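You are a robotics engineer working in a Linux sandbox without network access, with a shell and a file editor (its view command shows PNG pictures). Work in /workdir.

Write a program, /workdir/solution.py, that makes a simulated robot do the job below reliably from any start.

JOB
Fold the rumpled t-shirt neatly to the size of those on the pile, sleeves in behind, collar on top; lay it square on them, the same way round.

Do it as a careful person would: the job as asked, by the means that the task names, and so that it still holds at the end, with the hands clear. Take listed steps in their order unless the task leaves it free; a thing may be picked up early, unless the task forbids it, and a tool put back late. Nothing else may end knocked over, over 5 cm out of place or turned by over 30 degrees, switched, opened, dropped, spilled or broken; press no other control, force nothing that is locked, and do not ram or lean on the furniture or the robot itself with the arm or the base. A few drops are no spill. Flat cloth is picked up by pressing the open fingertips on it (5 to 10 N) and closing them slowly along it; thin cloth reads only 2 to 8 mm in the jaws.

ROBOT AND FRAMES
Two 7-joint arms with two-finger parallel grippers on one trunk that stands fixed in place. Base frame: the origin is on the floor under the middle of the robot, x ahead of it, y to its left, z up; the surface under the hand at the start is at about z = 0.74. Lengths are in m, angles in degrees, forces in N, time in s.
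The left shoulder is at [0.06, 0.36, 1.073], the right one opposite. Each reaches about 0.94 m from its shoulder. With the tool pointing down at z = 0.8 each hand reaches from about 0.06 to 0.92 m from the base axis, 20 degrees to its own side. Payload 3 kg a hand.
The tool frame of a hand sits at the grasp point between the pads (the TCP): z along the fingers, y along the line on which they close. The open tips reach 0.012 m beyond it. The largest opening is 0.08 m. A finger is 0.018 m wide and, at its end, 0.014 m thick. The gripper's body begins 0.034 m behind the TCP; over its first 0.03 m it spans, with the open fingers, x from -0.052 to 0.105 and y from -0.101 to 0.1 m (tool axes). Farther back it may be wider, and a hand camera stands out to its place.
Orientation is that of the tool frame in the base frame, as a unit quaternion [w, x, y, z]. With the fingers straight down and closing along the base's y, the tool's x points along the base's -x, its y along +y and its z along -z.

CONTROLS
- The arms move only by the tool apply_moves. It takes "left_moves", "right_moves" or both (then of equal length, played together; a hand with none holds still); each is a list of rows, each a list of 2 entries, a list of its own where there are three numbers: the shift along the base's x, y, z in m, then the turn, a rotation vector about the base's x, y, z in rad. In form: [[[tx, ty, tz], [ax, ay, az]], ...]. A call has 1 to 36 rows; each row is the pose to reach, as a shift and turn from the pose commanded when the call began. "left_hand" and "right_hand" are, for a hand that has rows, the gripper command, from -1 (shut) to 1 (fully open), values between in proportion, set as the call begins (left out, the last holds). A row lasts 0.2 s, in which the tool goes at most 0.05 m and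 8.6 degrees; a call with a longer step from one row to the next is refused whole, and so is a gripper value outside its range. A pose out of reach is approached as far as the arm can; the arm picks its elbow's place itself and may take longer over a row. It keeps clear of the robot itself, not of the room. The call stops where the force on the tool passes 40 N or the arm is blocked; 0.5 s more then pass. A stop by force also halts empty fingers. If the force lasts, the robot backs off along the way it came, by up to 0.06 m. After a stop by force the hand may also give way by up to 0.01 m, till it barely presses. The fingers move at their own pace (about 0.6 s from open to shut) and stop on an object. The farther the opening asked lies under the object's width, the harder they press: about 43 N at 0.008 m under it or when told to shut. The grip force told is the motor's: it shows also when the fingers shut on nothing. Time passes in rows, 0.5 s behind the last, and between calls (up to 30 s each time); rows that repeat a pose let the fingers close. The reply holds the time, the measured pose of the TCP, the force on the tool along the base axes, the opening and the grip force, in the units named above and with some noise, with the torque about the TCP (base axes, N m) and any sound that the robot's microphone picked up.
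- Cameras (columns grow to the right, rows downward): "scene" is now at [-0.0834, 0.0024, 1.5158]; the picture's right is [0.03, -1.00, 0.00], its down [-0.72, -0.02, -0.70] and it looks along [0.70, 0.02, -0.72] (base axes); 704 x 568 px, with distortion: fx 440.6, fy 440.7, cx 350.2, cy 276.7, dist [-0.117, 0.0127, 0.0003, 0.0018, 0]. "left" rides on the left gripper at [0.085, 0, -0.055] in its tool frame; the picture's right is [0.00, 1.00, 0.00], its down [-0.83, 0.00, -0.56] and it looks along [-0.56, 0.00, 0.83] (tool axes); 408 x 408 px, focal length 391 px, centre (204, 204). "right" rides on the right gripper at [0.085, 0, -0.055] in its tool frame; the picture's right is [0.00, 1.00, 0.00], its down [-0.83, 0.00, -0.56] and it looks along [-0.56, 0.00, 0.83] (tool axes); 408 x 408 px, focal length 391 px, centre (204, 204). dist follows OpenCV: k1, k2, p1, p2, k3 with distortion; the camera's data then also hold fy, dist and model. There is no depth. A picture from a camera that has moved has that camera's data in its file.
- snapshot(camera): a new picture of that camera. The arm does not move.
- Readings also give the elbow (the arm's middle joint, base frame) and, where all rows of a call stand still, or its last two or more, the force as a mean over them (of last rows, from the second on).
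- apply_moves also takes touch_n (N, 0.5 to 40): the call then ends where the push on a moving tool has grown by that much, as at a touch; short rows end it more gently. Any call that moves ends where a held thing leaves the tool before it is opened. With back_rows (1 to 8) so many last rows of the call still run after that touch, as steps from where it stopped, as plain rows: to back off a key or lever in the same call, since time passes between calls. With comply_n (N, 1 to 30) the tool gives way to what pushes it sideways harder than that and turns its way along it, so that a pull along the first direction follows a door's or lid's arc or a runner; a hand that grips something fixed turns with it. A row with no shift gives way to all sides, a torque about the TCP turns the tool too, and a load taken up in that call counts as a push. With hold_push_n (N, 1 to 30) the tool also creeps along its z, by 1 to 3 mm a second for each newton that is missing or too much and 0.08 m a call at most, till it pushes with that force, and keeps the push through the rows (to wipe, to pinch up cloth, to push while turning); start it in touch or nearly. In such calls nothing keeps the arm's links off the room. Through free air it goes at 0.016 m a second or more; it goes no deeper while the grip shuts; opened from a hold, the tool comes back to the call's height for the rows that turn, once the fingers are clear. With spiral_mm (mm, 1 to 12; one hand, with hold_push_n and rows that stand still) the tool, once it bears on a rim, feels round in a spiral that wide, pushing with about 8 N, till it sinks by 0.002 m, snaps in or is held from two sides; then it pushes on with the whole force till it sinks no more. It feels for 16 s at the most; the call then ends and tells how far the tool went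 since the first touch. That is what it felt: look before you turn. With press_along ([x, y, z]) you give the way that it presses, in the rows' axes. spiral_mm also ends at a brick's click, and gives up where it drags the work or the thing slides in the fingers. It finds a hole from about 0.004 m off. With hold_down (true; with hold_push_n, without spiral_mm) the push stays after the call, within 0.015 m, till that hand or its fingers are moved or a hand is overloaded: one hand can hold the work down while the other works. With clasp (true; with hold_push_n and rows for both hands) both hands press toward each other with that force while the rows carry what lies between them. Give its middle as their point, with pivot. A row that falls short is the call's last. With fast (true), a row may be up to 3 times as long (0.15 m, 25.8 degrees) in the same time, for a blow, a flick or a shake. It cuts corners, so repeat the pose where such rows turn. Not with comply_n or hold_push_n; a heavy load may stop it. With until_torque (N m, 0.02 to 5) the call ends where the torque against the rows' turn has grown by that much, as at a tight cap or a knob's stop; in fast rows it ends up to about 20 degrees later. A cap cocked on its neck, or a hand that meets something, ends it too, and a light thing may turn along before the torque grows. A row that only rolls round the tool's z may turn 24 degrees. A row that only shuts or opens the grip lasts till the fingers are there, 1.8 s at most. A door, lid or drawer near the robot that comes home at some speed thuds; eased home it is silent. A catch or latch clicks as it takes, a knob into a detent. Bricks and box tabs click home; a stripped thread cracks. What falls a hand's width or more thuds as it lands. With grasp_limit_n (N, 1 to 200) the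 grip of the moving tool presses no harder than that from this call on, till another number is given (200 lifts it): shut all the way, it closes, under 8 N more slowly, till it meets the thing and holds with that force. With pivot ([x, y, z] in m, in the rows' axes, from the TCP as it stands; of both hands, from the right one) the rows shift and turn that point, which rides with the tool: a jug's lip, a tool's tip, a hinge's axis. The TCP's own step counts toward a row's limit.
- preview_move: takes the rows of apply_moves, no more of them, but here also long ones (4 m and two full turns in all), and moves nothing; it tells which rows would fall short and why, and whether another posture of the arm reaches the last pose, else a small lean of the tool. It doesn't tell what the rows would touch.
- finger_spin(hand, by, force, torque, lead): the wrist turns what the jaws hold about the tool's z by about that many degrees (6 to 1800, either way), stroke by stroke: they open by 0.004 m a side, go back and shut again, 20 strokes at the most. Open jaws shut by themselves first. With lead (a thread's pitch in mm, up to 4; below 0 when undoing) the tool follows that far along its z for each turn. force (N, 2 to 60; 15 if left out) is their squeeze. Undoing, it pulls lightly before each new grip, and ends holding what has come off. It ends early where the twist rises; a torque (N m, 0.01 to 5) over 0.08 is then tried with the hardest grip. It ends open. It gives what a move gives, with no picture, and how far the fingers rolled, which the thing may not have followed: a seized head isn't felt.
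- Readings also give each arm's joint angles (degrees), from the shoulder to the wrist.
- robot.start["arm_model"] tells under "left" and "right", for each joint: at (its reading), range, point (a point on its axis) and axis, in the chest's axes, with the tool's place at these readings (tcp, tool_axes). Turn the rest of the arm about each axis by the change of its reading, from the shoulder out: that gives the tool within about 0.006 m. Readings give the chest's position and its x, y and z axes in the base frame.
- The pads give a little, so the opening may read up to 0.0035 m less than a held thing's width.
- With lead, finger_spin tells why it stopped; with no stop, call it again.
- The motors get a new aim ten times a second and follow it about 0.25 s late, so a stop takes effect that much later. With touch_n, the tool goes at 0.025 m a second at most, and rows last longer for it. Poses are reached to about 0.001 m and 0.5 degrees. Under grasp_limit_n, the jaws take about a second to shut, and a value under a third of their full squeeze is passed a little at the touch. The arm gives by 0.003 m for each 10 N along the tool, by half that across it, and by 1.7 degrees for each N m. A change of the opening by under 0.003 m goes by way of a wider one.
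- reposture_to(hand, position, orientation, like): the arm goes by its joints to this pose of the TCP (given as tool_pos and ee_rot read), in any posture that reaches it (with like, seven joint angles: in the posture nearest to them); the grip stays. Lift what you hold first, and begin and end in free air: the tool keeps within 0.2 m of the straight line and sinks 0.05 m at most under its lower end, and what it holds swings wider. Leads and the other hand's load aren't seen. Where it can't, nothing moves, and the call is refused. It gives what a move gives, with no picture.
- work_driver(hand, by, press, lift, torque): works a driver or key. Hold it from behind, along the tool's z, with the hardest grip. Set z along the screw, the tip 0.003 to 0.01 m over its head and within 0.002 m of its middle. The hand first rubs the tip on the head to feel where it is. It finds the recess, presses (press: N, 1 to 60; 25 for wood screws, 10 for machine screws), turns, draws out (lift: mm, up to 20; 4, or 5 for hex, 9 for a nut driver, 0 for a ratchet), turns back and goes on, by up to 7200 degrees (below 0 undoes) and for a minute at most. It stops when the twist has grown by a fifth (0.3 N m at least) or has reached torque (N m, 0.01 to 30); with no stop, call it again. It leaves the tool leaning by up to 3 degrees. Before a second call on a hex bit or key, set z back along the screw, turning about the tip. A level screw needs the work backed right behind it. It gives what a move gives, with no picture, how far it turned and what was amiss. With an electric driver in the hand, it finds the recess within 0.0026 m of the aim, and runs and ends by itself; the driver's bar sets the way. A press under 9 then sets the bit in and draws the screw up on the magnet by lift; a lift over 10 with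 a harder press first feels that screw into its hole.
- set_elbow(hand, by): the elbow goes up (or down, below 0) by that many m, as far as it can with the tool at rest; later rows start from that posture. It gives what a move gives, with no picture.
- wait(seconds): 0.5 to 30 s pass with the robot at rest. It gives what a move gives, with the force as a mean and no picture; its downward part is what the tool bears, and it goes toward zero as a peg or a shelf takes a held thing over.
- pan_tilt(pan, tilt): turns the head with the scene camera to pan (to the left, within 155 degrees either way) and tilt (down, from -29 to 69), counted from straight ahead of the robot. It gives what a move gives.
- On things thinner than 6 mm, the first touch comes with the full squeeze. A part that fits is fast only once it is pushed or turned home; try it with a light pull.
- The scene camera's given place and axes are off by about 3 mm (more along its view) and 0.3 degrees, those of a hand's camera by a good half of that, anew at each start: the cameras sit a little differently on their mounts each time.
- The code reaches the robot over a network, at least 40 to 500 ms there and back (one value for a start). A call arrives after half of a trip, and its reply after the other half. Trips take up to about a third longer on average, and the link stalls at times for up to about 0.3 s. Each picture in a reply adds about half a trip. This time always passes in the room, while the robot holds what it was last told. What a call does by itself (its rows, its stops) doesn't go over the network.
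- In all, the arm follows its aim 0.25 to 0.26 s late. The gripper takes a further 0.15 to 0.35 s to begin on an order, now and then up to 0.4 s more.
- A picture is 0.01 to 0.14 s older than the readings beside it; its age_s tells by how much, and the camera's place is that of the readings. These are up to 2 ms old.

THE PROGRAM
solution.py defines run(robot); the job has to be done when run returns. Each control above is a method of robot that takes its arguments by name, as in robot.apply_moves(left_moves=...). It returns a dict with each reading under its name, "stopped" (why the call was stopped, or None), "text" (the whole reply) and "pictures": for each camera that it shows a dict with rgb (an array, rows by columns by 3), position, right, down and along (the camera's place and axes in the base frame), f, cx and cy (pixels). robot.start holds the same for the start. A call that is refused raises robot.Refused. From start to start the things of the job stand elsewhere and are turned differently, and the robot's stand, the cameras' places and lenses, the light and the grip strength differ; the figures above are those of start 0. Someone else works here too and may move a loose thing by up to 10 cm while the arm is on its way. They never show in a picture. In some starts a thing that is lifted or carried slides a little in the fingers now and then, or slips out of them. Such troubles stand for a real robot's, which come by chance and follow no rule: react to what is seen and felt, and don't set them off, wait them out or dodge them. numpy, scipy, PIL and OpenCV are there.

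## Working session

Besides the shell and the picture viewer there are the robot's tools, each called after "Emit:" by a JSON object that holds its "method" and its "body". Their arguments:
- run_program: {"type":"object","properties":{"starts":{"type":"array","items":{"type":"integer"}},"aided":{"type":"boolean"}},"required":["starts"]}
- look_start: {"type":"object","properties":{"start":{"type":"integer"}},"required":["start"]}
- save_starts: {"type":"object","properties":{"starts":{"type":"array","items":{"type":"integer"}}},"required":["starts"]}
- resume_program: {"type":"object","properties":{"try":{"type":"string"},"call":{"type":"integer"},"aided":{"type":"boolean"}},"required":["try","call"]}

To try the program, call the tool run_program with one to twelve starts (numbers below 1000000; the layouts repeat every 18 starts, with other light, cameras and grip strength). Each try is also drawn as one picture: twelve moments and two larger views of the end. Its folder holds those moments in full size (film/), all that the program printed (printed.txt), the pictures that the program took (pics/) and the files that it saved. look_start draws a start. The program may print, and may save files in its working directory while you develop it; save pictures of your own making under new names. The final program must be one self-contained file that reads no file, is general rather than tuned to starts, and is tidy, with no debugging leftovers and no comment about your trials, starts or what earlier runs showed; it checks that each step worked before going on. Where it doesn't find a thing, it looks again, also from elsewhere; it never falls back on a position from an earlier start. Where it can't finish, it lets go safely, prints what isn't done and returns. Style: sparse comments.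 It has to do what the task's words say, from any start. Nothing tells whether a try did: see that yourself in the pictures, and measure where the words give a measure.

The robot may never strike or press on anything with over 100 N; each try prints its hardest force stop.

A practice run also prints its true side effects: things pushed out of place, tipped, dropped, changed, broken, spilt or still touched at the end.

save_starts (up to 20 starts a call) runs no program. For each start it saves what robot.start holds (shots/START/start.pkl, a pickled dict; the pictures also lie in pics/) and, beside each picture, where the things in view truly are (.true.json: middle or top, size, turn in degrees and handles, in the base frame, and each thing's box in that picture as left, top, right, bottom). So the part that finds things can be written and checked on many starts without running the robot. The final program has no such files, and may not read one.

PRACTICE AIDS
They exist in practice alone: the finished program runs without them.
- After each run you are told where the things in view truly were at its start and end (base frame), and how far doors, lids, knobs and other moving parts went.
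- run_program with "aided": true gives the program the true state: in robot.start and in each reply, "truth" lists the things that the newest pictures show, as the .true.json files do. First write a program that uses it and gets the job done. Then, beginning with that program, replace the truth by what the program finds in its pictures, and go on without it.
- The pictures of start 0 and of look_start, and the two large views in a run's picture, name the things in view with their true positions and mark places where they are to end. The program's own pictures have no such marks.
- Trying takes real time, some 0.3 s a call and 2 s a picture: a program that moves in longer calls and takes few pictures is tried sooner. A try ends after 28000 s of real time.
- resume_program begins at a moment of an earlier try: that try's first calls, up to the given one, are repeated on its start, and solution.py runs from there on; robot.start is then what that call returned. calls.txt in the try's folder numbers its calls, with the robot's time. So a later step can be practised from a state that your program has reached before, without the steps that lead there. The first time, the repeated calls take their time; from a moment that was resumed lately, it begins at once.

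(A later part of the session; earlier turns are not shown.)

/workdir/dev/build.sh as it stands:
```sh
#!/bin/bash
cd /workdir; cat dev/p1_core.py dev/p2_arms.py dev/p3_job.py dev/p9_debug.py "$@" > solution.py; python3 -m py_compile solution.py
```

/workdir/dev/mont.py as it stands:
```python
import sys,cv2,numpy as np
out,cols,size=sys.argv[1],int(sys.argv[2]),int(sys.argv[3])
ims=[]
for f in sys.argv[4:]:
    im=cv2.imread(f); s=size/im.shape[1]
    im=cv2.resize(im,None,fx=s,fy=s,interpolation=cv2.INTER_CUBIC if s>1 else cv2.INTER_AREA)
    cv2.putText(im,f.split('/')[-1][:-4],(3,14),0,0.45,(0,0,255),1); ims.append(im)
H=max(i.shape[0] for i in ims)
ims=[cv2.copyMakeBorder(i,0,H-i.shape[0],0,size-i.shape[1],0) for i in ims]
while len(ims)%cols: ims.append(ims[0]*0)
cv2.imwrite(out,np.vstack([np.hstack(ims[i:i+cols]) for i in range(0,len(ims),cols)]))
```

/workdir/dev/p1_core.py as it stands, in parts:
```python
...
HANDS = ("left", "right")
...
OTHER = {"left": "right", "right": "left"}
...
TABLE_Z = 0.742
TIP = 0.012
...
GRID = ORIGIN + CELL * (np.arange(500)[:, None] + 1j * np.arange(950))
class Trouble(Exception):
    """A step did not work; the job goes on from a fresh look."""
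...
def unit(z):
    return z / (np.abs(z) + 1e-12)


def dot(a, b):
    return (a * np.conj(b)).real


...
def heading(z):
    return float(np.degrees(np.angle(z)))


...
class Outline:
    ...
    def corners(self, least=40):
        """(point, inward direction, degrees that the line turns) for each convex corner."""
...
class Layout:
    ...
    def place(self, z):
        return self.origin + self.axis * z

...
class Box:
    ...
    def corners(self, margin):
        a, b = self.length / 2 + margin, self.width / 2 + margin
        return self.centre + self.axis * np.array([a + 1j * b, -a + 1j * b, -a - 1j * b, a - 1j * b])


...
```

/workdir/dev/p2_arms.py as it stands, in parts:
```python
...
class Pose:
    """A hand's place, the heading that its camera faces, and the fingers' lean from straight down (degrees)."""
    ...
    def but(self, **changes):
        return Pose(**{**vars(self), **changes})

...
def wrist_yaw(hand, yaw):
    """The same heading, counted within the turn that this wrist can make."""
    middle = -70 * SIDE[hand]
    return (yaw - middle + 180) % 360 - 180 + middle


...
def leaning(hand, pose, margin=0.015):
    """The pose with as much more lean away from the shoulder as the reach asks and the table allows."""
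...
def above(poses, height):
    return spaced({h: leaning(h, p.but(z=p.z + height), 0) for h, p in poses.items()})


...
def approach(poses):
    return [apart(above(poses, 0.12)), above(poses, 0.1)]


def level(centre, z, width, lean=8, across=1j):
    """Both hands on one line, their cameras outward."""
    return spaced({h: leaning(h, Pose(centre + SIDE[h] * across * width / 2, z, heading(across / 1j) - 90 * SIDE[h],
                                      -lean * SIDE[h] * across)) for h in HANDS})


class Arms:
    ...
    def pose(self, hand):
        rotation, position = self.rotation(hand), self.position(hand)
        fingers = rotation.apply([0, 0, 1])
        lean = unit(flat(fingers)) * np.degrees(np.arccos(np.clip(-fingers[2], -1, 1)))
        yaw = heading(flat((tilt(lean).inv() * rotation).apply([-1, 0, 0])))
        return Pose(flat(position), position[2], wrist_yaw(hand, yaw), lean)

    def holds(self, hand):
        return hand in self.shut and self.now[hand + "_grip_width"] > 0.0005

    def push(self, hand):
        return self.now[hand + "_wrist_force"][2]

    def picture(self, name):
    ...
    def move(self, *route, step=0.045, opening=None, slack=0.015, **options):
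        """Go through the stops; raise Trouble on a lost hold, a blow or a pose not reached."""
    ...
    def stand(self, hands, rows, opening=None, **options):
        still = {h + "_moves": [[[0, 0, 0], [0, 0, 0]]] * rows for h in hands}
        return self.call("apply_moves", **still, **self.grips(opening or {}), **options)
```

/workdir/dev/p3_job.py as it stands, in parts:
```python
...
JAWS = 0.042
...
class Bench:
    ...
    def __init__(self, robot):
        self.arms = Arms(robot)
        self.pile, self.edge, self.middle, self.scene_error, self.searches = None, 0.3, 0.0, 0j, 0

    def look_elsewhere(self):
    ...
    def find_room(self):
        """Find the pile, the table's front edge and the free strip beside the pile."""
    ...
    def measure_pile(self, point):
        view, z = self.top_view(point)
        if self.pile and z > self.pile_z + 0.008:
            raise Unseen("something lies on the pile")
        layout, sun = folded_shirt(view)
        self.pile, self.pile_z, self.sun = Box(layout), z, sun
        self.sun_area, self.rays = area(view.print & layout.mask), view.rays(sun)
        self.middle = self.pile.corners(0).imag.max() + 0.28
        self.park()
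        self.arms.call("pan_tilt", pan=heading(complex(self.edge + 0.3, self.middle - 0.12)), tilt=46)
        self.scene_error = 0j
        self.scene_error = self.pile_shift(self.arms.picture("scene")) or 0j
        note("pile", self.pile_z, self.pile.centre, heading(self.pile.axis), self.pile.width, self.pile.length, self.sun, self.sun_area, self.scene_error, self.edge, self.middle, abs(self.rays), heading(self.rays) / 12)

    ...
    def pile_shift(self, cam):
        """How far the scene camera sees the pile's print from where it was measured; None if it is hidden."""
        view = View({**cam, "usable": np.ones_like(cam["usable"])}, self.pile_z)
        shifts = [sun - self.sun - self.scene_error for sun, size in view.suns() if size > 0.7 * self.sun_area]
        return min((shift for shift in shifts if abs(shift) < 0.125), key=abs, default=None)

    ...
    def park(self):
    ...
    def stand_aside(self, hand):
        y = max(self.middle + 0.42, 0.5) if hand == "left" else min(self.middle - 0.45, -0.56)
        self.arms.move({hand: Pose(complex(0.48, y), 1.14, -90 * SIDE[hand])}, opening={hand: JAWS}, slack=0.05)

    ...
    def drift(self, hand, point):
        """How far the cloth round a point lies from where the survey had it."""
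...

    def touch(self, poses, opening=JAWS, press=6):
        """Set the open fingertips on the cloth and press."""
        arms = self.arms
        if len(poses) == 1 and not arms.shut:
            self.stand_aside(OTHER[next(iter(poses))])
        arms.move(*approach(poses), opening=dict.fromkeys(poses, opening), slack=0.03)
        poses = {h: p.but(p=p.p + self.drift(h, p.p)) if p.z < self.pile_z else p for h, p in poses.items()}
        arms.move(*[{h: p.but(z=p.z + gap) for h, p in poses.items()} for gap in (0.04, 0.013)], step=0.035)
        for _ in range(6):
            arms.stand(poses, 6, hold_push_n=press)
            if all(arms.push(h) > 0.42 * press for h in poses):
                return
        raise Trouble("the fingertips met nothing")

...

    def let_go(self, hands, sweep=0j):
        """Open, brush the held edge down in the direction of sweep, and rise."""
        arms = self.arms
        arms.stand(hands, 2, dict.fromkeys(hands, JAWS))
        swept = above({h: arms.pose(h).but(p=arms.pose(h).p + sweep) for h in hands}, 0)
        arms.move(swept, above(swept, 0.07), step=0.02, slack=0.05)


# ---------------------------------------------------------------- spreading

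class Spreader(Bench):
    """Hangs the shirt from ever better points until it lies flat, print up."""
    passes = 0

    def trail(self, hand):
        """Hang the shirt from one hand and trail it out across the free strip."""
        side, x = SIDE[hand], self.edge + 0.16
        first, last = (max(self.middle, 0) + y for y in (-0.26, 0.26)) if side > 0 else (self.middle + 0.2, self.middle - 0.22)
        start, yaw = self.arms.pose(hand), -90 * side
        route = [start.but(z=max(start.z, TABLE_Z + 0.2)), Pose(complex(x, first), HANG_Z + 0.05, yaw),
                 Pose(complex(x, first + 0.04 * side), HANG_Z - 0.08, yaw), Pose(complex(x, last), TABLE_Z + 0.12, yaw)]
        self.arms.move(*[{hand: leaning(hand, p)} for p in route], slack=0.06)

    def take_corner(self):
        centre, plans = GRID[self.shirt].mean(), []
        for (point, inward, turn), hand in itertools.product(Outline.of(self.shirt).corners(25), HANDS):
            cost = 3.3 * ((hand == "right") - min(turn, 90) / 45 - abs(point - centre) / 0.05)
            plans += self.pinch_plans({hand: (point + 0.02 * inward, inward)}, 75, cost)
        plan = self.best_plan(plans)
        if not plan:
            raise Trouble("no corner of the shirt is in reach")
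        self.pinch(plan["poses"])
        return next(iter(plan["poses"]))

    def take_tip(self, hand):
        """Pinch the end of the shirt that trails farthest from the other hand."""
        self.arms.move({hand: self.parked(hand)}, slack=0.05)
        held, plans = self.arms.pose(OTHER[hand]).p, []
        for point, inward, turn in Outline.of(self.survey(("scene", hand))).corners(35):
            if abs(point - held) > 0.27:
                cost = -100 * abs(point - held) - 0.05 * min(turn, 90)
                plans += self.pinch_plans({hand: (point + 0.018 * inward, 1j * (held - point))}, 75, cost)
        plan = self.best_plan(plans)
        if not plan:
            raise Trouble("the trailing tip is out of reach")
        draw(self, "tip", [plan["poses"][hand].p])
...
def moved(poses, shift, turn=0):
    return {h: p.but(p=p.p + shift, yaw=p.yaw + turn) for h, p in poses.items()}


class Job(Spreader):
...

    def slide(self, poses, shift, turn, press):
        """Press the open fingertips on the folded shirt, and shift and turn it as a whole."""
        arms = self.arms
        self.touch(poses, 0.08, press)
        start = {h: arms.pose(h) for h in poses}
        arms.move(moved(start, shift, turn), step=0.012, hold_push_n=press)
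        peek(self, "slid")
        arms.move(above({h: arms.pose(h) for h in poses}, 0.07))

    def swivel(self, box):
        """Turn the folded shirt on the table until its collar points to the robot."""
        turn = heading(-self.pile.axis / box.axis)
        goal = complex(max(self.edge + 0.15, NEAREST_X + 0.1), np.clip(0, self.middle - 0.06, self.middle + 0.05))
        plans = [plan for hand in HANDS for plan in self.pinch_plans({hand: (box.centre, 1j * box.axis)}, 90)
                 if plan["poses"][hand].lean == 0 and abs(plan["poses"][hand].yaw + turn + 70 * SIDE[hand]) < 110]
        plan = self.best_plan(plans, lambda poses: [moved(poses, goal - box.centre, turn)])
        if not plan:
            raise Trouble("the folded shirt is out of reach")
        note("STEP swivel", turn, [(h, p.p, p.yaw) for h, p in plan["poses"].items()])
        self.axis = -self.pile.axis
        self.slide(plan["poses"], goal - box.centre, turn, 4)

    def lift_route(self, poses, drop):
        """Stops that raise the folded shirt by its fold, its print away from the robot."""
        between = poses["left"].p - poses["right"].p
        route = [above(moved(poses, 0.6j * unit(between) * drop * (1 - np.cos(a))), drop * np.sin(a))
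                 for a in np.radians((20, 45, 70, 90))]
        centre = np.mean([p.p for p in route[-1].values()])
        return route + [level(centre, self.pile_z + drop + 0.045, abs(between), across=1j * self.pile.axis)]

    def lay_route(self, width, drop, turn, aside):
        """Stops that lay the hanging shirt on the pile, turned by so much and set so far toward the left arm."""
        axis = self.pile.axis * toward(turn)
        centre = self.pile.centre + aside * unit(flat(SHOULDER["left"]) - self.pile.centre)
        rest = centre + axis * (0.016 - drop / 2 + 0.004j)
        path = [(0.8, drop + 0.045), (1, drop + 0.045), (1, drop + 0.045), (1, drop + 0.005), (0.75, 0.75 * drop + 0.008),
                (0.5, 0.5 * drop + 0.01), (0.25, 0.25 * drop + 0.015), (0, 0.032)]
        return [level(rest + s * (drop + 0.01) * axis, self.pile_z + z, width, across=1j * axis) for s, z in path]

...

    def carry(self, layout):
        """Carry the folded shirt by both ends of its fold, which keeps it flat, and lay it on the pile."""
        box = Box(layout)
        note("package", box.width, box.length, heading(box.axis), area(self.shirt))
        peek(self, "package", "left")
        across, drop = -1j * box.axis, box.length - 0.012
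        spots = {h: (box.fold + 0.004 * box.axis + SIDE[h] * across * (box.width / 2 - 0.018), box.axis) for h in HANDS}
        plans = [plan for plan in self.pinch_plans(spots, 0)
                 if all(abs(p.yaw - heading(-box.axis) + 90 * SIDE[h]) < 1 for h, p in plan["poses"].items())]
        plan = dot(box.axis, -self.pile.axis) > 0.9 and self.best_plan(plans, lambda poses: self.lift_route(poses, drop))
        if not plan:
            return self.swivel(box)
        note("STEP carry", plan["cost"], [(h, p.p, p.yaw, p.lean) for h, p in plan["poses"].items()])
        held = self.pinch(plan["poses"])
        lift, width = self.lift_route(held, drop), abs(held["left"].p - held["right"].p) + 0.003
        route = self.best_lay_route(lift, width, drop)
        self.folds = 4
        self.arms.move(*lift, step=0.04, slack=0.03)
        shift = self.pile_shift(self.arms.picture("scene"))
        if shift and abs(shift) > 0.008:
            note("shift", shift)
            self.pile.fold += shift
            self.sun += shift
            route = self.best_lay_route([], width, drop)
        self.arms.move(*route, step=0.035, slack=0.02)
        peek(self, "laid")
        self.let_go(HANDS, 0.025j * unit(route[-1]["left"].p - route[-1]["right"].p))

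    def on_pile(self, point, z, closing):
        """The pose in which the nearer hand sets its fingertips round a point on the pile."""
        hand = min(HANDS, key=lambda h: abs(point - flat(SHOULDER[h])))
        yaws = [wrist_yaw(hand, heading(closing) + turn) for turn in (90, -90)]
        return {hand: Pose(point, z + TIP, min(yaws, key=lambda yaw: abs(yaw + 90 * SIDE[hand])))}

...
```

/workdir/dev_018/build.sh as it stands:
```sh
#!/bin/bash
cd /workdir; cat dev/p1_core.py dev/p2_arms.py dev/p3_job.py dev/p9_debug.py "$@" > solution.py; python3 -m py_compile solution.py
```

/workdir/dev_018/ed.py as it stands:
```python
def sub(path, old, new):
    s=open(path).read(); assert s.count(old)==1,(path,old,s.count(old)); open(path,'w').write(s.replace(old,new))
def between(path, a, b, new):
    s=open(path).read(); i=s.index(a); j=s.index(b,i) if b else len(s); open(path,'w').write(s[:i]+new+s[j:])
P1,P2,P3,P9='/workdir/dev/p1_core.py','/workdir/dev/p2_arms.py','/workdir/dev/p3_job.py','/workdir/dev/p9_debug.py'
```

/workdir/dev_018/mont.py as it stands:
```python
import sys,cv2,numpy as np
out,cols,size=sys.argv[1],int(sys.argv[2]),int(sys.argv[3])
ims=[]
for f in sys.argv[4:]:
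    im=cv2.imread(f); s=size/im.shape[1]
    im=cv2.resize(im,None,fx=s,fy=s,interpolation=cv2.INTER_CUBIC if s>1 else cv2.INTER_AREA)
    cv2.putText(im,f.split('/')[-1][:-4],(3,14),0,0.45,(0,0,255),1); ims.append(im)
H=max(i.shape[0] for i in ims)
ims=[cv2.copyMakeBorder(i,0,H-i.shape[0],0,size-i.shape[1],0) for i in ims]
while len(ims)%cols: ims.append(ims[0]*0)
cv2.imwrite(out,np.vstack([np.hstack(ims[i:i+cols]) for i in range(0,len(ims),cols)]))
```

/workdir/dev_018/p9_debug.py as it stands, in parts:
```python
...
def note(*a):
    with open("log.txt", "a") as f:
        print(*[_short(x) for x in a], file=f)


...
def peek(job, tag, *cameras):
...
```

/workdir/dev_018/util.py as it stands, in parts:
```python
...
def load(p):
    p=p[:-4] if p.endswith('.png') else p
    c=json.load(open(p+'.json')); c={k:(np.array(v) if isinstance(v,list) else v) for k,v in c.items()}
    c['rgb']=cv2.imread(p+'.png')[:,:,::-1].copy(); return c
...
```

```bash
cd /workdir; python3 dev/mont.py /tmp/m.png 2 700 shots/9/pics/000_scene.png shots/11/pics/000_scene.png
```

```text
(no output)
```

View /tmp/m.png

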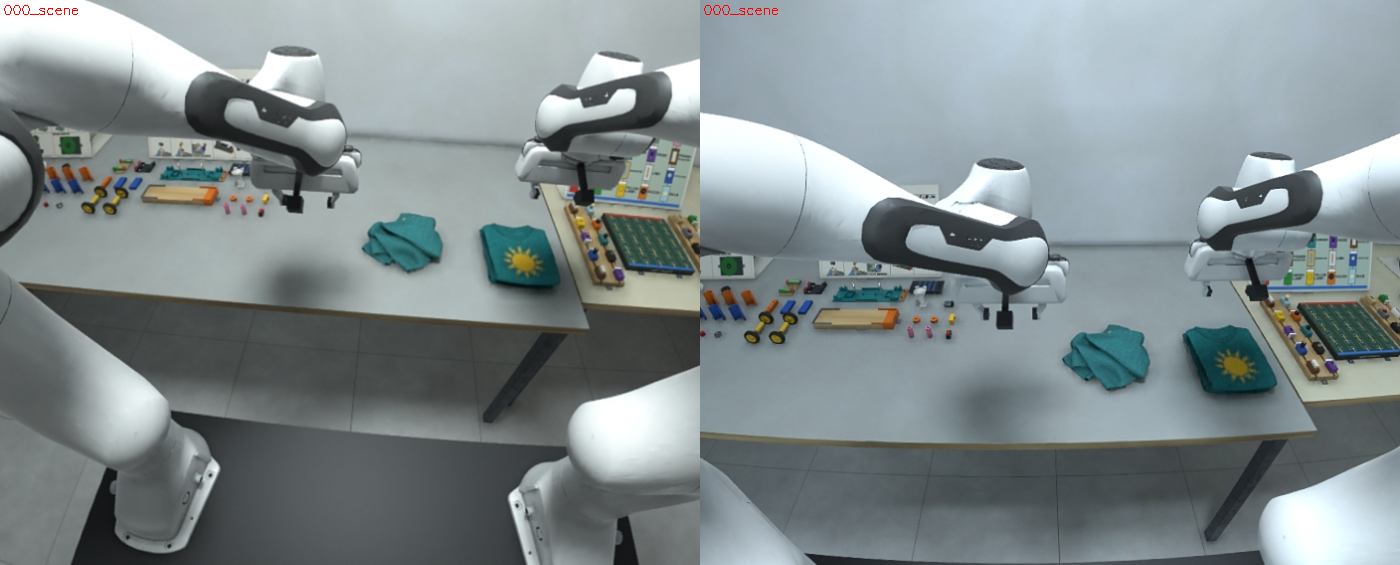

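```bash
cd /workdir; cp -r dev dev_020; cat > /tmp/e1.py <<'E'
import sys; sys.path.insert(0,'/workdir/dev')
from ed import *

sub(P3,'''        self.pile, self.edge, self.middle, self.scene_error, self.searches = None, 0.3, 0.0, 0j, 0
''','''        self.pile, self.home, self.shirt = None, None, None
        self.edge, self.middle, self.scene_error, self.searches = 0.3, 0.0, 0j, 0
''')
sub(P3,'''        self.middle = self.pile.corners(0).imag.max() + 0.28
''','''        if self.home is None:
            self.middle = self.pile.corners(0).imag.max() + 0.28
''')
between(P3,'    def touch(self, poses, opening=JAWS, press=6):','    def let_go(self','''    def hover(self, poses, opening=JAWS):
        """Bring the open hands over the cloth; gives the poses as their own cameras correct them."""
        if len(poses) == 1 and not self.arms.shut:
            self.stand_aside(OTHER[next(iter(poses))])
        self.arms.move(*approach(poses), opening=dict.fromkeys(poses, opening), slack=0.03)
        return {h: p.but(p=p.p + self.drift(h, p.p)) if p.z < self.pile_z else p for h, p in poses.items()}

    def touch(self, poses, press):
        """Set the open fingertips on the cloth and press."""
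        arms = self.arms
        arms.move(*[{h: p.but(z=p.z + gap) for h, p in poses.items()} for gap in (0.04, 0.013)], step=0.035)
        for _ in range(6):
            arms.stand(poses, 6, hold_push_n=press)
            if all(arms.push(h) > 0.42 * press for h in poses):
                return
        raise Trouble("the fingertips met nothing")

    def pinch(self, poses):
        """Pinch the cloth, again harder and farther in where a hand gets none; gives the hands' poses."""
        arms, empty, centre = self.arms, self.hover(poses), GRID[self.shirt].mean()
        for press in (6, 9, 9):
            self.touch(empty, press)
            for _ in range(3):
                if not arms.stand(empty, 5, dict.fromkeys(empty, 0), hold_push_n=press)["stopped"]:
                    break
            empty = {h: p.but(p=p.p + 0.007 * unit(centre - p.p)) for h, p in empty.items() if not arms.holds(h)}
            if not empty:
                return {h: arms.pose(h) for h in poses}
            note("REPINCH", list(empty), [arms.pose(h).z for h in empty])
            arms.move({h: arms.pose(h).but(z=arms.pose(h).z + 0.025) for h in empty})
            arms.stand(empty, 2, dict.fromkeys(empty, JAWS))
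        raise Trouble("the fingers shut on nothing")

''')
sub(P3,'''        arms.move(swept, above(swept, 0.07), step=0.02, slack=0.05)
''','''        arms.move(swept, above(swept, 0.07), step=0.02, slack=0.05)

    def push_pile(self, shift, lean):
        """Slide the pile sideways as a whole, with the right hand's open fingertips low against its side."""
        arms, way = self.arms, unit(shift)
        side = self.pile.centre - way * (self.pile.width / 2 + 0.018 + TIP * np.sin(np.radians(lean)))
        low = Pose(side - 0.015 * way, TABLE_Z + 0.018, wrist_yaw("right", heading(-way)), lean * way)
        far = low.but(p=side + shift)
        self.park()
        self.stand_aside("left")
        arms.move({"right": leaning("right", low.but(z=low.z + 0.15))}, {"right": low.but(z=low.z + 0.06)},
                  opening={"right": 0.08})
        if not arms.move({"right": low}, step=0.01, touch_n=6):
            raise Trouble("there is no room for the fingers beside the pile")
        peek(self, "push0", "scene", "right")
        try:
            arms.move({"right": far}, step=0.01)
        finally:
            self.shift_pile(way * max(dot(arms.pose("right").p - side, way), 0))
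        peek(self, "push1", "scene", "right")
        arms.move({"right": far.but(p=far.p - 0.025 * way)}, {"right": far.but(p=far.p - 0.04 * way, z=far.z + 0.12)})

    def shift_pile(self, shift):
        self.pile.fold += shift
        self.sun += shift

    def bring_pile(self, shift):
        """Move the pile to where both hands reach it, and note its place."""
        self.home = self.home or self.pile.centre
        self.push_pile(shift, 0)
        self.measure_pile(self.pile.centre)

    def return_pile(self):
        """Push the pile back to its place; the fingers lean, to pass under whatever lies on top."""
        if self.home is not None:
            across = 1j * self.pile.axis
            shift = dot(self.home - self.pile.centre, across)
            if shift < -0.01:
                self.push_pile(shift * across, 36)
            self.home = None
''')
between(P3,'    def slide(self, poses','    def swivel(self','')
sub(P3,'''        self.slide(plan["poses"], goal - box.centre, turn, 4)
''','''        self.touch(self.hover(plan["poses"], 0.08), 4)
        end = moved({h: self.arms.pose(h) for h in plan["poses"]}, goal - box.centre, turn)
        self.arms.move(end, step=0.012, hold_push_n=4)
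        self.arms.move(above(end, 0.07))
''')
sub(P3,'''        """Turn the folded shirt on the table until its collar points to the robot."""''',
'''        """Turn the folded shirt on the table, under the open fingertips, until its collar points to the robot."""''')
between(P3,'    def lay_route(self','    def carry(self','''    def lay_route(self, width, drop, shift=0j):
        """Stops that lay the hanging shirt on the pile, or where that would stand after a shift."""
        axis = self.pile.axis
        rest = self.pile.centre + shift + axis * (0.016 - drop / 2 + 0.004j)
        path = [(0.8, drop + 0.045), (1, drop + 0.045), (1, drop + 0.045), (1, drop + 0.005), (0.75, 0.75 * drop + 0.008),
                (0.5, 0.5 * drop + 0.01), (0.25, 0.25 * drop + 0.015), (0, 0.032)]
        return [level(rest + s * (drop + 0.01) * axis, self.pile_z + z, width, across=1j * axis) for s, z in path]

    def shortfall(self, width, drop):
        """How far to the left the pile has to go for both hands to lay the shirt on it."""
        for shift in 1j * self.pile.axis * np.arange(0, 0.2, 0.01):
            if all(map(feasible, self.lay_route(width, drop, shift))):
                return shift
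        raise Trouble("the pile is out of reach")

''')
between(P3,'        note("STEP carry"','    def on_pile(self','''        width = box.width - 0.03
        shift = self.shortfall(width, drop)
        if shift:
            note("STEP bring", shift)
            return self.bring_pile(shift + 0.03 * unit(shift))
        note("STEP carry", plan["cost"], [(h, p.p, p.yaw, p.lean) for h, p in plan["poses"].items()])
        held = self.pinch(plan["poses"])
        width = abs(held["left"].p - held["right"].p) + 0.003
        self.folds = 4
        self.arms.move(*self.lift_route(held, drop), step=0.04, slack=0.03)
        shift = self.pile_shift(self.arms.picture("scene"))
        if shift and abs(shift) > 0.008:
            note("shift", shift)
            self.shift_pile(shift)
        self.arms.move(*self.lay_route(width, drop), step=0.035, slack=0.02)
        peek(self, "laid")
        self.let_go(HANDS, -0.025 * self.pile.axis)

''')
E
python3 /tmp/e1.py; grep -n "def on_pile" -A62 dev/p3_job.py | head -5; cat dev/ed.py
cat > dev/x4.py <<'E'


def run(robot):
    job = Job(robot)
    job.find_room()
    try:
        note("short", job.shortfall(0.16, 0.2))
        job.bring_pile(0.06j * job.pile.axis)
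        job.return_pile()
        note("expected", job.pile.centre)
        job.park()
        job.measure_pile(job.pile.centre)
    except Trouble as why:
        note("TROUBLE", why)
    print(open("log.txt").read()[-100:])
E
dev/build.sh dev/x4.py
```

```text
594:    def on_pile(self, point, z, closing):
595-        """The pose in which the nearer hand sets its fingertips round a point on the pile."""
596-        hand = min(HANDS, key=lambda h: abs(point - flat(SHOULDER[h])))
597-        yaws = [wrist_yaw(hand, heading(closing) + turn) for turn in (90, -90)]
598-        return {hand: Pose(point, z + TIP, min(yaws, key=lambda yaw: abs(yaw + 90 * SIDE[hand])))}
def sub(path, old, new):
    s=open(path).read(); assert s.count(old)==1,(path,old,s.count(old)); open(path,'w').write(s.replace(old,new))
def between(path, a, b, new):
    s=open(path).read(); i=s.index(a); j=s.index(b,i) if b else len(s); open(path,'w').write(s[:i]+new+s[j:])
P1,P2,P3,P9='/workdir/dev/p1_core.py','/workdir/dev/p2_arms.py','/workdir/dev/p3_job.py','/workdir/dev/p9_debug.py'
```

Emit:
{"method": "run_program", "body": {"starts": [9,11]}}

```text
start 9: the program ran to its end; ended at 53 s after 35 calls; force stops 1, the hardest at 40 N; side effects: none; picture: runs/021_start9/film.png
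truly, at the start (base frame, m): teal t-shirt middle [0.693, -0.079, 0.762]; folded teal t-shirt middle [0.665, -0.379, 0.771], turned -89.0 degrees; folded teal t-shirt middle [0.675, -0.375, 0.75], turned -91.0 degrees; power resistor block middle [0.615, -0.591, 0.762], turned -90.0 degrees; capacitor block middle [0.68, -0.591, 0.766], turned -90.0 degrees; diode block middle [0.745, -0.591, 0.76], turned 90.0 degrees; diode block middle [0.615, -0.643, 0.76], turned -90.0 degrees; toggle block middle [0.68, -0.643, 0.765], turned 90.0 degrees; yellow lamp block middle [0.81, -0.591, 0.763], turned -90.0 degrees; dimmer block middle [0.745, -0.643, 0.764], turned -90.0 degrees; switch block middle [0.775, 0.355, 0.749], turned -90.0 degrees
truly, at the end (base frame, m): teal t-shirt middle [0.693, -0.079, 0.761]; folded teal t-shirt middle [0.662, -0.348, 0.771], turned -87.0 degrees; folded teal t-shirt middle [0.674, -0.348, 0.75], turned -88.0 degrees; capacitor block middle [0.68, -0.591, 0.766], turned -90.0 degrees; power resistor block middle [0.615, -0.591, 0.762], turned -90.0 degrees; diode block middle [0.745, -0.591, 0.76], turned 90.0 degrees; toggle block middle [0.68, -0.643, 0.765], turned 90.0 degrees; dimmer block middle [0.745, -0.643, 0.764], turned -90.0 degrees
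s limit at 40 N (the readings are from after the stop); the commanded pose is now the measured one)

start 11: the program ran to its end; ended at 66 s after 35 calls; force stops 1, the hardest at 40 N; side effects: none; picture: runs/021_start11/film.png
truly, at the start (base frame, m): teal t-shirt middle [0.64, -0.182, 0.762]; folded teal t-shirt middle [0.615, -0.48, 0.771], turned -89.0 degrees; folded teal t-shirt middle [0.625, -0.476, 0.75], turned -91.0 degrees; power resistor block middle [0.565, -0.691, 0.762], turned -90.0 degrees; capacitor block middle [0.63, -0.691, 0.766], turned -90.0 degrees; switch block middle [0.725, 0.255, 0.749], turned -90.0 degrees; diode block middle [0.695, -0.691, 0.76], turned 90.0 degrees; diode block middle [0.565, -0.743, 0.76], turned -90.0 degrees
truly, at the end (base frame, m): teal t-shirt middle [0.64, -0.182, 0.761]; folded teal t-shirt middle [0.613, -0.454, 0.771], turned -87.0 degrees; folded teal t-shirt middle [0.627, -0.452, 0.75], turned -88.0 degrees; capacitor block middle [0.63, -0.691, 0.766], turned -90.0 degrees; diode block middle [0.695, -0.691, 0.76], turned 90.0 degrees; yellow lamp block middle [0.76, -0.691, 0.763], turned -90.0 degrees; dimmer block middle [0.695, -0.743, 0.764], turned -90.0 degrees; power resistor block middle [0.825, -0.691, 0.762], turned -90.0 degrees; buzzer block middle [0.76, -0.743, 0.762], turned -90.0 degrees; bulb block middle [0.825, -0.743, 0.766], turned 90.0 degrees
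s limit at 40 N (the readings are from after the stop); the commanded pose is now the measured one)
```

```bash
cd /workdir; cat runs/021_start9/log.txt | cut -c1-260 | sed -n '8,60p'; ls runs/021_start9; python3 dev/mont.py /tmp/m.png 4 380 runs/021_start9/d*push*.png runs/021_start11/d*push*.png
```

```text
posture right [-2.0,0.0,1.0,-0.0,0.0,0.0,-1.0]
[9] pan_t t=11.5 real=0   l:[0.68, 0.251, 1.14] w=41.9 F=[-0.2, -0.9, -1.0] e=[0.21, 0.33, 1.37] r:[0.683, -0.27, 1.14] w=42.1 F=[-1.0, -0.2, -0.5] e=[0.21, -0.35, 1.36]
pile 0.774 (0.665-0.379j) 1.171 0.176 0.215 (0.625-0.38j) 0.006 (-0.002+0.001j) 0.442 -0.009 317.572 2.045
short (-0.002+0.09j)
[11] apply t=13.2 real=1   l:[0.683, 0.251, 1.14] w=41.9 F=[0.0, -0.4, 0.3] e=[0.21, 0.33, 1.36] r:[0.681, -0.269, 1.139] w=42.1 F=[-0.2, 0.3, -0.2] e=[0.2, -0.34, 1.36]
posture left [1.0,0.0,1.0,-1.0,-0.0,0.0,2.0]
posture right [-2.0,-0.0,1.0,1.0,-0.0,-0.0,-1.0]
[12] apply t=15.3 real=1   l:[0.48, 0.5, 1.142] w=41.9 F=[1.1, -0.3, 0.3] e=[0.02, 0.38, 1.39] r:[0.681, -0.269, 1.139] w=42.1 F=[-0.2, 0.6, 0.4] e=[0.2, -0.34, 1.36]
[13] apply t=20.9 real=2   l:[0.481, 0.5, 1.142] w=41.9 F=[-0.4, -0.2, 0.2] e=[0.02, 0.38, 1.39] r:[0.667, -0.502, 0.821] w=80.1 F=[0.1, 1.5, 0.0] e=[0.31, -0.38, 1.29]
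[14] apply t=23.9 real=1   l:[0.481, 0.5, 1.142] w=41.9 F=[-0.2, 0.1, -0.5] e=[0.02, 0.38, 1.39] r:[0.669, -0.499, 0.759] w=80.1 F=[-0.1, 0.2, -1.0] e=[0.33, -0.38, 1.25]
[17] apply t=26.4 real=1   l:[0.481, 0.5, 1.142] w=41.9 F=[-0.5, 0.2, -0.3] e=[0.02, 0.38, 1.39] r:[0.666, -0.426, 0.759] w=80.1 F=[0.2, -0.6, 0.3] e=[0.33, -0.35, 1.26]
[20] apply t=28.0 real=1   l:[0.481, 0.5, 1.142] w=41.9 F=[0.1, -0.7, -0.5] e=[0.02, 0.38, 1.39] r:[0.667, -0.467, 0.881] w=80.1 F=[0.6, -1.4, -0.4] e=[0.28, -0.36, 1.32]
[21] apply t=33.2 real=2   l:[0.481, 0.5, 1.142] w=41.9 F=[-0.9, -0.9, 0.3] e=[0.02, 0.38, 1.39] r:[0.664, -0.424, 1.101] w=80.1 F=[-0.3, -0.1, -0.6] e=[0.19, -0.38, 1.37]
[23] apply t=35.7 real=1   l:[0.481, 0.5, 1.142] w=41.9 F=[-0.9, 0.8, 0.0] e=[0.02, 0.38, 1.39] r:[0.665, -0.269, 1.115] w=80.1 F=[0.3, -0.7, 0.0] e=[0.21, -0.33, 1.36]
[26] apply t=39.9 real=1   l:[0.682, 0.253, 1.14] w=41.9 F=[-0.7, 0.1, 0.0] e=[0.21, 0.33, 1.36] r:[0.681, -0.268, 1.139] w=41.8 F=[0.1, -0.6, 0.0] e=[0.21, -0.35, 1.36]
posture left [0.0,0.0,1.0,-1.0,-1.0,0.0,1.0]
posture right [-5.0,-0.0,4.0,1.0,-0.0,-0.0,-1.0]
[27] pan_t t=41.0 real=1   l:[0.682, 0.253, 1.141] w=41.9 F=[0.8, 0.3, -0.7] e=[0.21, 0.33, 1.36] r:[0.681, -0.268, 1.139] w=41.8 F=[0.4, 0.5, 0.2] e=[0.21, -0.35, 1.36]
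pile 0.775 (0.661-0.323j) 4.74 0.174 0.215 (0.62-0.325j) 0.006 (-0.004+0.001j) 0.442 -0.009 317.031 4.827
[29] apply t=43.1 real=1   l:[0.682, 0.25, 1.14] w=41.9 F=[-0.6, -0.3, 0.5] e=[0.21, 0.33, 1.36] r:[0.682, -0.27, 1.14] w=41.8 F=[0.4, -0.7, -0.8] e=[0.21, -0.35, 1.36]
posture left [0.0,0.0,1.0,-0.0,-0.0,-0.0,2.0]
posture right [-5.0,0.0,4.0,-0.0,-1.0,0.0,-0.0]
[30] apply t=45.2 real=1   l:[0.479, 0.499, 1.137] w=41.9 F=[0.9, -1.1, -1.1] e=[0.02, 0.38, 1.4] r:[0.683, -0.27, 1.14] w=41.8 F=[0.1, 0.0, 0.0] e=[0.21, -0.35, 1.36]
[31] apply t=47.4 real=1   l:[0.48, 0.499, 1.138] w=41.9 F=[0.0, 0.1, -0.2] e=[0.02, 0.38, 1.4] r:[0.651, -0.196, 0.821] w=80.1 F=[1.1, 1.4, 0.6] e=[0.31, -0.27, 1.27]
[32] apply t=50.4 real=7   l:[0.48, 0.499, 1.138] w=41.9 F=[-0.5, 0.0, -0.7] e=[0.02, 0.38, 1.4] r:[0.651, -0.197, 0.76] w=80.1 F=[0.0, 0.2, 1.2] e=[0.33, -0.26, 1.23]
[35] apply t=52.7 real=7 stopped in row 8 (right hand): the force on the tool passed its limit   l:[0.48, 0.499, 1.138] w=41.9 F=[0.0, -0.9, -0.1] e=[0.02, 0.38, 1.4] r:[0.655, -0.246, 0.762] w=80.1 F=[0.4, 0.2, -0.3] e=[0.33, -0.28, 1.24]
TROUBLE a move ended 0.021 m short (stopped in row 8 (right hand): the force on the tool passed its limit at 40 N (the readings are from after the stop); the commanded pose is now the measured one)
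calls.txt
d01_top_right.png
d02_push0_scene.png
d03_push0_right.png
d04_push1_scene.png
d05_push1_right.png
d06_top_right.png
d07_push0_scene.png
d08_push0_right.png
film
film.png
log.txt
pics
printed.txt
solution.py
```

View /tmp/m.png

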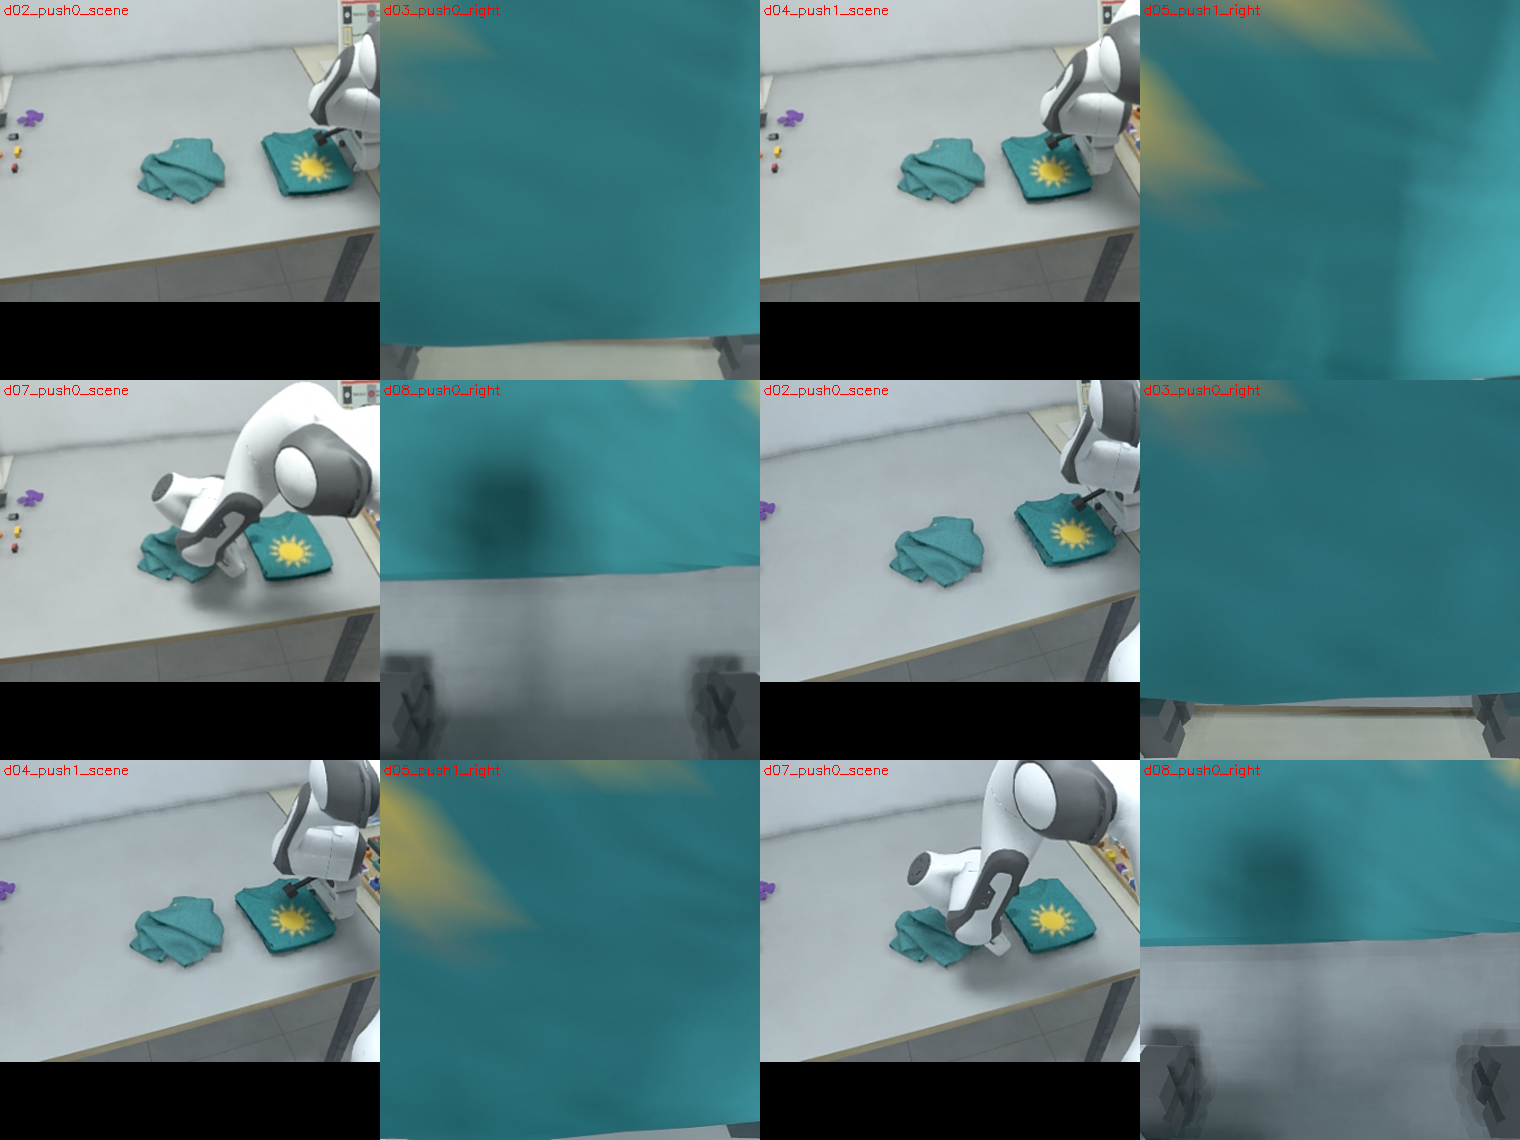

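```bash
cd /workdir; grep -E "^\[3[0-9]\]|^pile" runs/021_start11/log.txt | cut -c1-260; tail -5 runs/021_start9/calls.txt | cut -c1-400; ls runs/021_start9/film runs/021_start9/pics | head -80
```

```text
pile 0.775 (0.613-0.482j) 1.03 0.176 0.216 (0.572-0.483j) 0.006 (0.007-0j) 0.396 -0.112 316.389 2.0
pile 0.775 (0.608-0.425j) 5.126 0.175 0.217 (0.567-0.427j) 0.006 (0.007+0j) 0.396 -0.112 316.451 5.338
[30] apply t=55.6 real=1   l:[0.479, 0.5, 1.14] w=42.1 F=[0.6, -0.7, 0.1] e=[0.01, 0.4, 1.4] r:[0.637, -0.373, 1.139] w=42.1 F=[-0.4, -0.3, 0.0] e=[0.16, -0.36, 1.39]
[31] apply t=58.8 real=1   l:[0.479, 0.5, 1.14] w=42.1 F=[0.7, -0.2, 0.5] e=[0.01, 0.4, 1.4] r:[0.595, -0.3, 0.82] w=80.1 F=[0.1, -0.1, -1.0] e=[0.28, -0.31, 1.31]
[32] apply t=62.0 real=7   l:[0.479, 0.5, 1.14] w=42.1 F=[-0.5, 0.1, -0.2] e=[0.01, 0.4, 1.4] r:[0.597, -0.296, 0.76] w=80.1 F=[0.1, 0.3, 0.3] e=[0.31, -0.31, 1.28]
[35] apply t=65.4 real=9 stopped in row 8 (right hand): the force on the tool passed its limit   l:[0.479, 0.5, 1.14] w=42.1 F=[-0.2, 0.5, -0.3] e=[0.01, 0.4, 1.4] r:[0.604, -0.352, 0.763] w=80.1 F=[0.5, -0.3, -0.2] e=[0.3, -0.32, 1.29]
31 47.4 s apply_moves
32 50.4 s apply_moves
33 50.5 s snapshot
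34 50.6 s snapshot
35 52.7 s apply_moves
runs/021_start9/film:
00_0s.png
01_0s.png
02_6s.png
03_12s.png
04_21s.png
05_24s.png
06_26s.png
07_33s.png
08_40s.png
09_47s.png
10_50s.png
11_53s.png

runs/021_start9/pics:
000_left.json
000_left.png
000_right.json
000_right.png
000_scene.json
000_scene.png
001_scene.json
001_scene.png
005_right.json
005_right.png
007_right.json
007_right.png
008_right.json
008_right.png
012_scene.json
012_scene.png
018_scene.json
018_scene.png
019_right.json
019_right.png
021_scene.json
021_scene.png
022_right.json
022_right.png
026_right.json
026_right.png
028_right.json
028_right.png
029_right.json
029_right.png
033_scene.json
033_scene.png
039_scene.json
039_scene.png
040_right.json
040_right.png
```

```bash
cd /workdir; python3 - <<'E'
import json,glob
for s in range(18):
    d=json.load(open(f'shots/{s}/pics/000_scene.true.json'))['things']
    sh=[t for t in d if t['name']=='teal t-shirt'][0]; p=[t for t in d if t['name'].startswith('folded')][0]
    print(s, round(min(c[1] for c in sh['corners'])-p['centre'][1],3), round(sh['centre'][0]-p['centre'][0],3), end=' | ')
E
cat > dev/x4.py <<'E'


def run(robot):
    job = Job(robot)
    job.find_room()
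    arms = job.arms
    try:
        for lean, z in ((36, 0.018), (25, 0.015)):
            job.bring_pile(0.05j * job.pile.axis)
            way = -1j * job.pile.axis
            side = job.pile.centre - way * (job.pile.width / 2 + 0.018 + TIP * np.sin(np.radians(lean)))
            low = Pose(side - 0.012 * way, TABLE_Z + z, wrist_yaw("right", heading(-way)), lean * way)
            job.stand_aside("left")
            arms.move({"right": leaning("right", low.but(z=low.z + 0.15))}, {"right": low.but(z=low.z + 0.06)}, opening={"right": 0.08})
            arms.move({"right": low}, step=0.01, touch_n=6)
            note("LEAN", lean, side)
            try:
                for k in range(0, 6):
                    arms.move({"right": low.but(p=side + 0.01 * k * way)}, step=0.006, touch_n=15)
                    note(arms.now["right_moment"])
            except Trouble as why:
                note("TROUBLE", why)
            peek(job, "end", "scene", "right")
            p = arms.pose("right")
            arms.move({"right": p.but(p=p.p - 0.02 * way)}, {"right": p.but(p=p.p - 0.03 * way, z=p.z + 0.12)})
            job.park()
            job.measure_pile(job.pile.centre)
    except Trouble as why:
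        note("TROUBLE", why)
E
dev/build.sh dev/x4.py
```

```text
0 0.2 0.047 | 1 0.21 0.078 | 2 0.162 0.06 | 3 0.199 0.084 | 4 0.148 0.015 | 5 0.249 0.054 | 6 0.208 0.066 | 7 0.179 0.061 | 8 0.22 0.075 | 9 0.205 0.028 | 10 0.218 -0.006 | 11 0.208 0.025 | 12 0.209 -0.03 | 13 0.225 0.067 | 14 0.159 0.039 | 15 0.231 0.056 | 16 0.197 0.012 | 17 0.205 0.018 | 
```

Emit:
{"method": "run_program", "body": {"starts": [5]}}

```text
start 5: the program ran to its end; ended at 133 s after 88 calls; force stops 0; side effects: none; picture: runs/022_start5/film.png
truly, at the start (base frame, m): teal t-shirt middle [0.719, 0.063, 0.762]; folded teal t-shirt middle [0.665, -0.279, 0.771], turned -89.0 degrees; folded teal t-shirt middle [0.675, -0.275, 0.75], turned -91.0 degrees; power resistor block middle [0.615, -0.491, 0.762], turned -90.0 degrees; capacitor block middle [0.68, -0.491, 0.766], turned -90.0 degrees; diode block middle [0.745, -0.491, 0.76], turned 90.0 degrees; diode block middle [0.615, -0.543, 0.76], turned -90.0 degrees
truly, at the end (base frame, m): teal t-shirt middle [0.719, 0.063, 0.762]; folded teal t-shirt middle [0.66, -0.261, 0.771], turned -87.0 degrees; folded teal t-shirt middle [0.672, -0.261, 0.75], turned -87.0 degrees; switch block middle [0.775, 0.455, 0.749], turned -90.0 degrees; saddle clip middle [0.835, 0.455, 0.749], turned -90.0 degrees
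```

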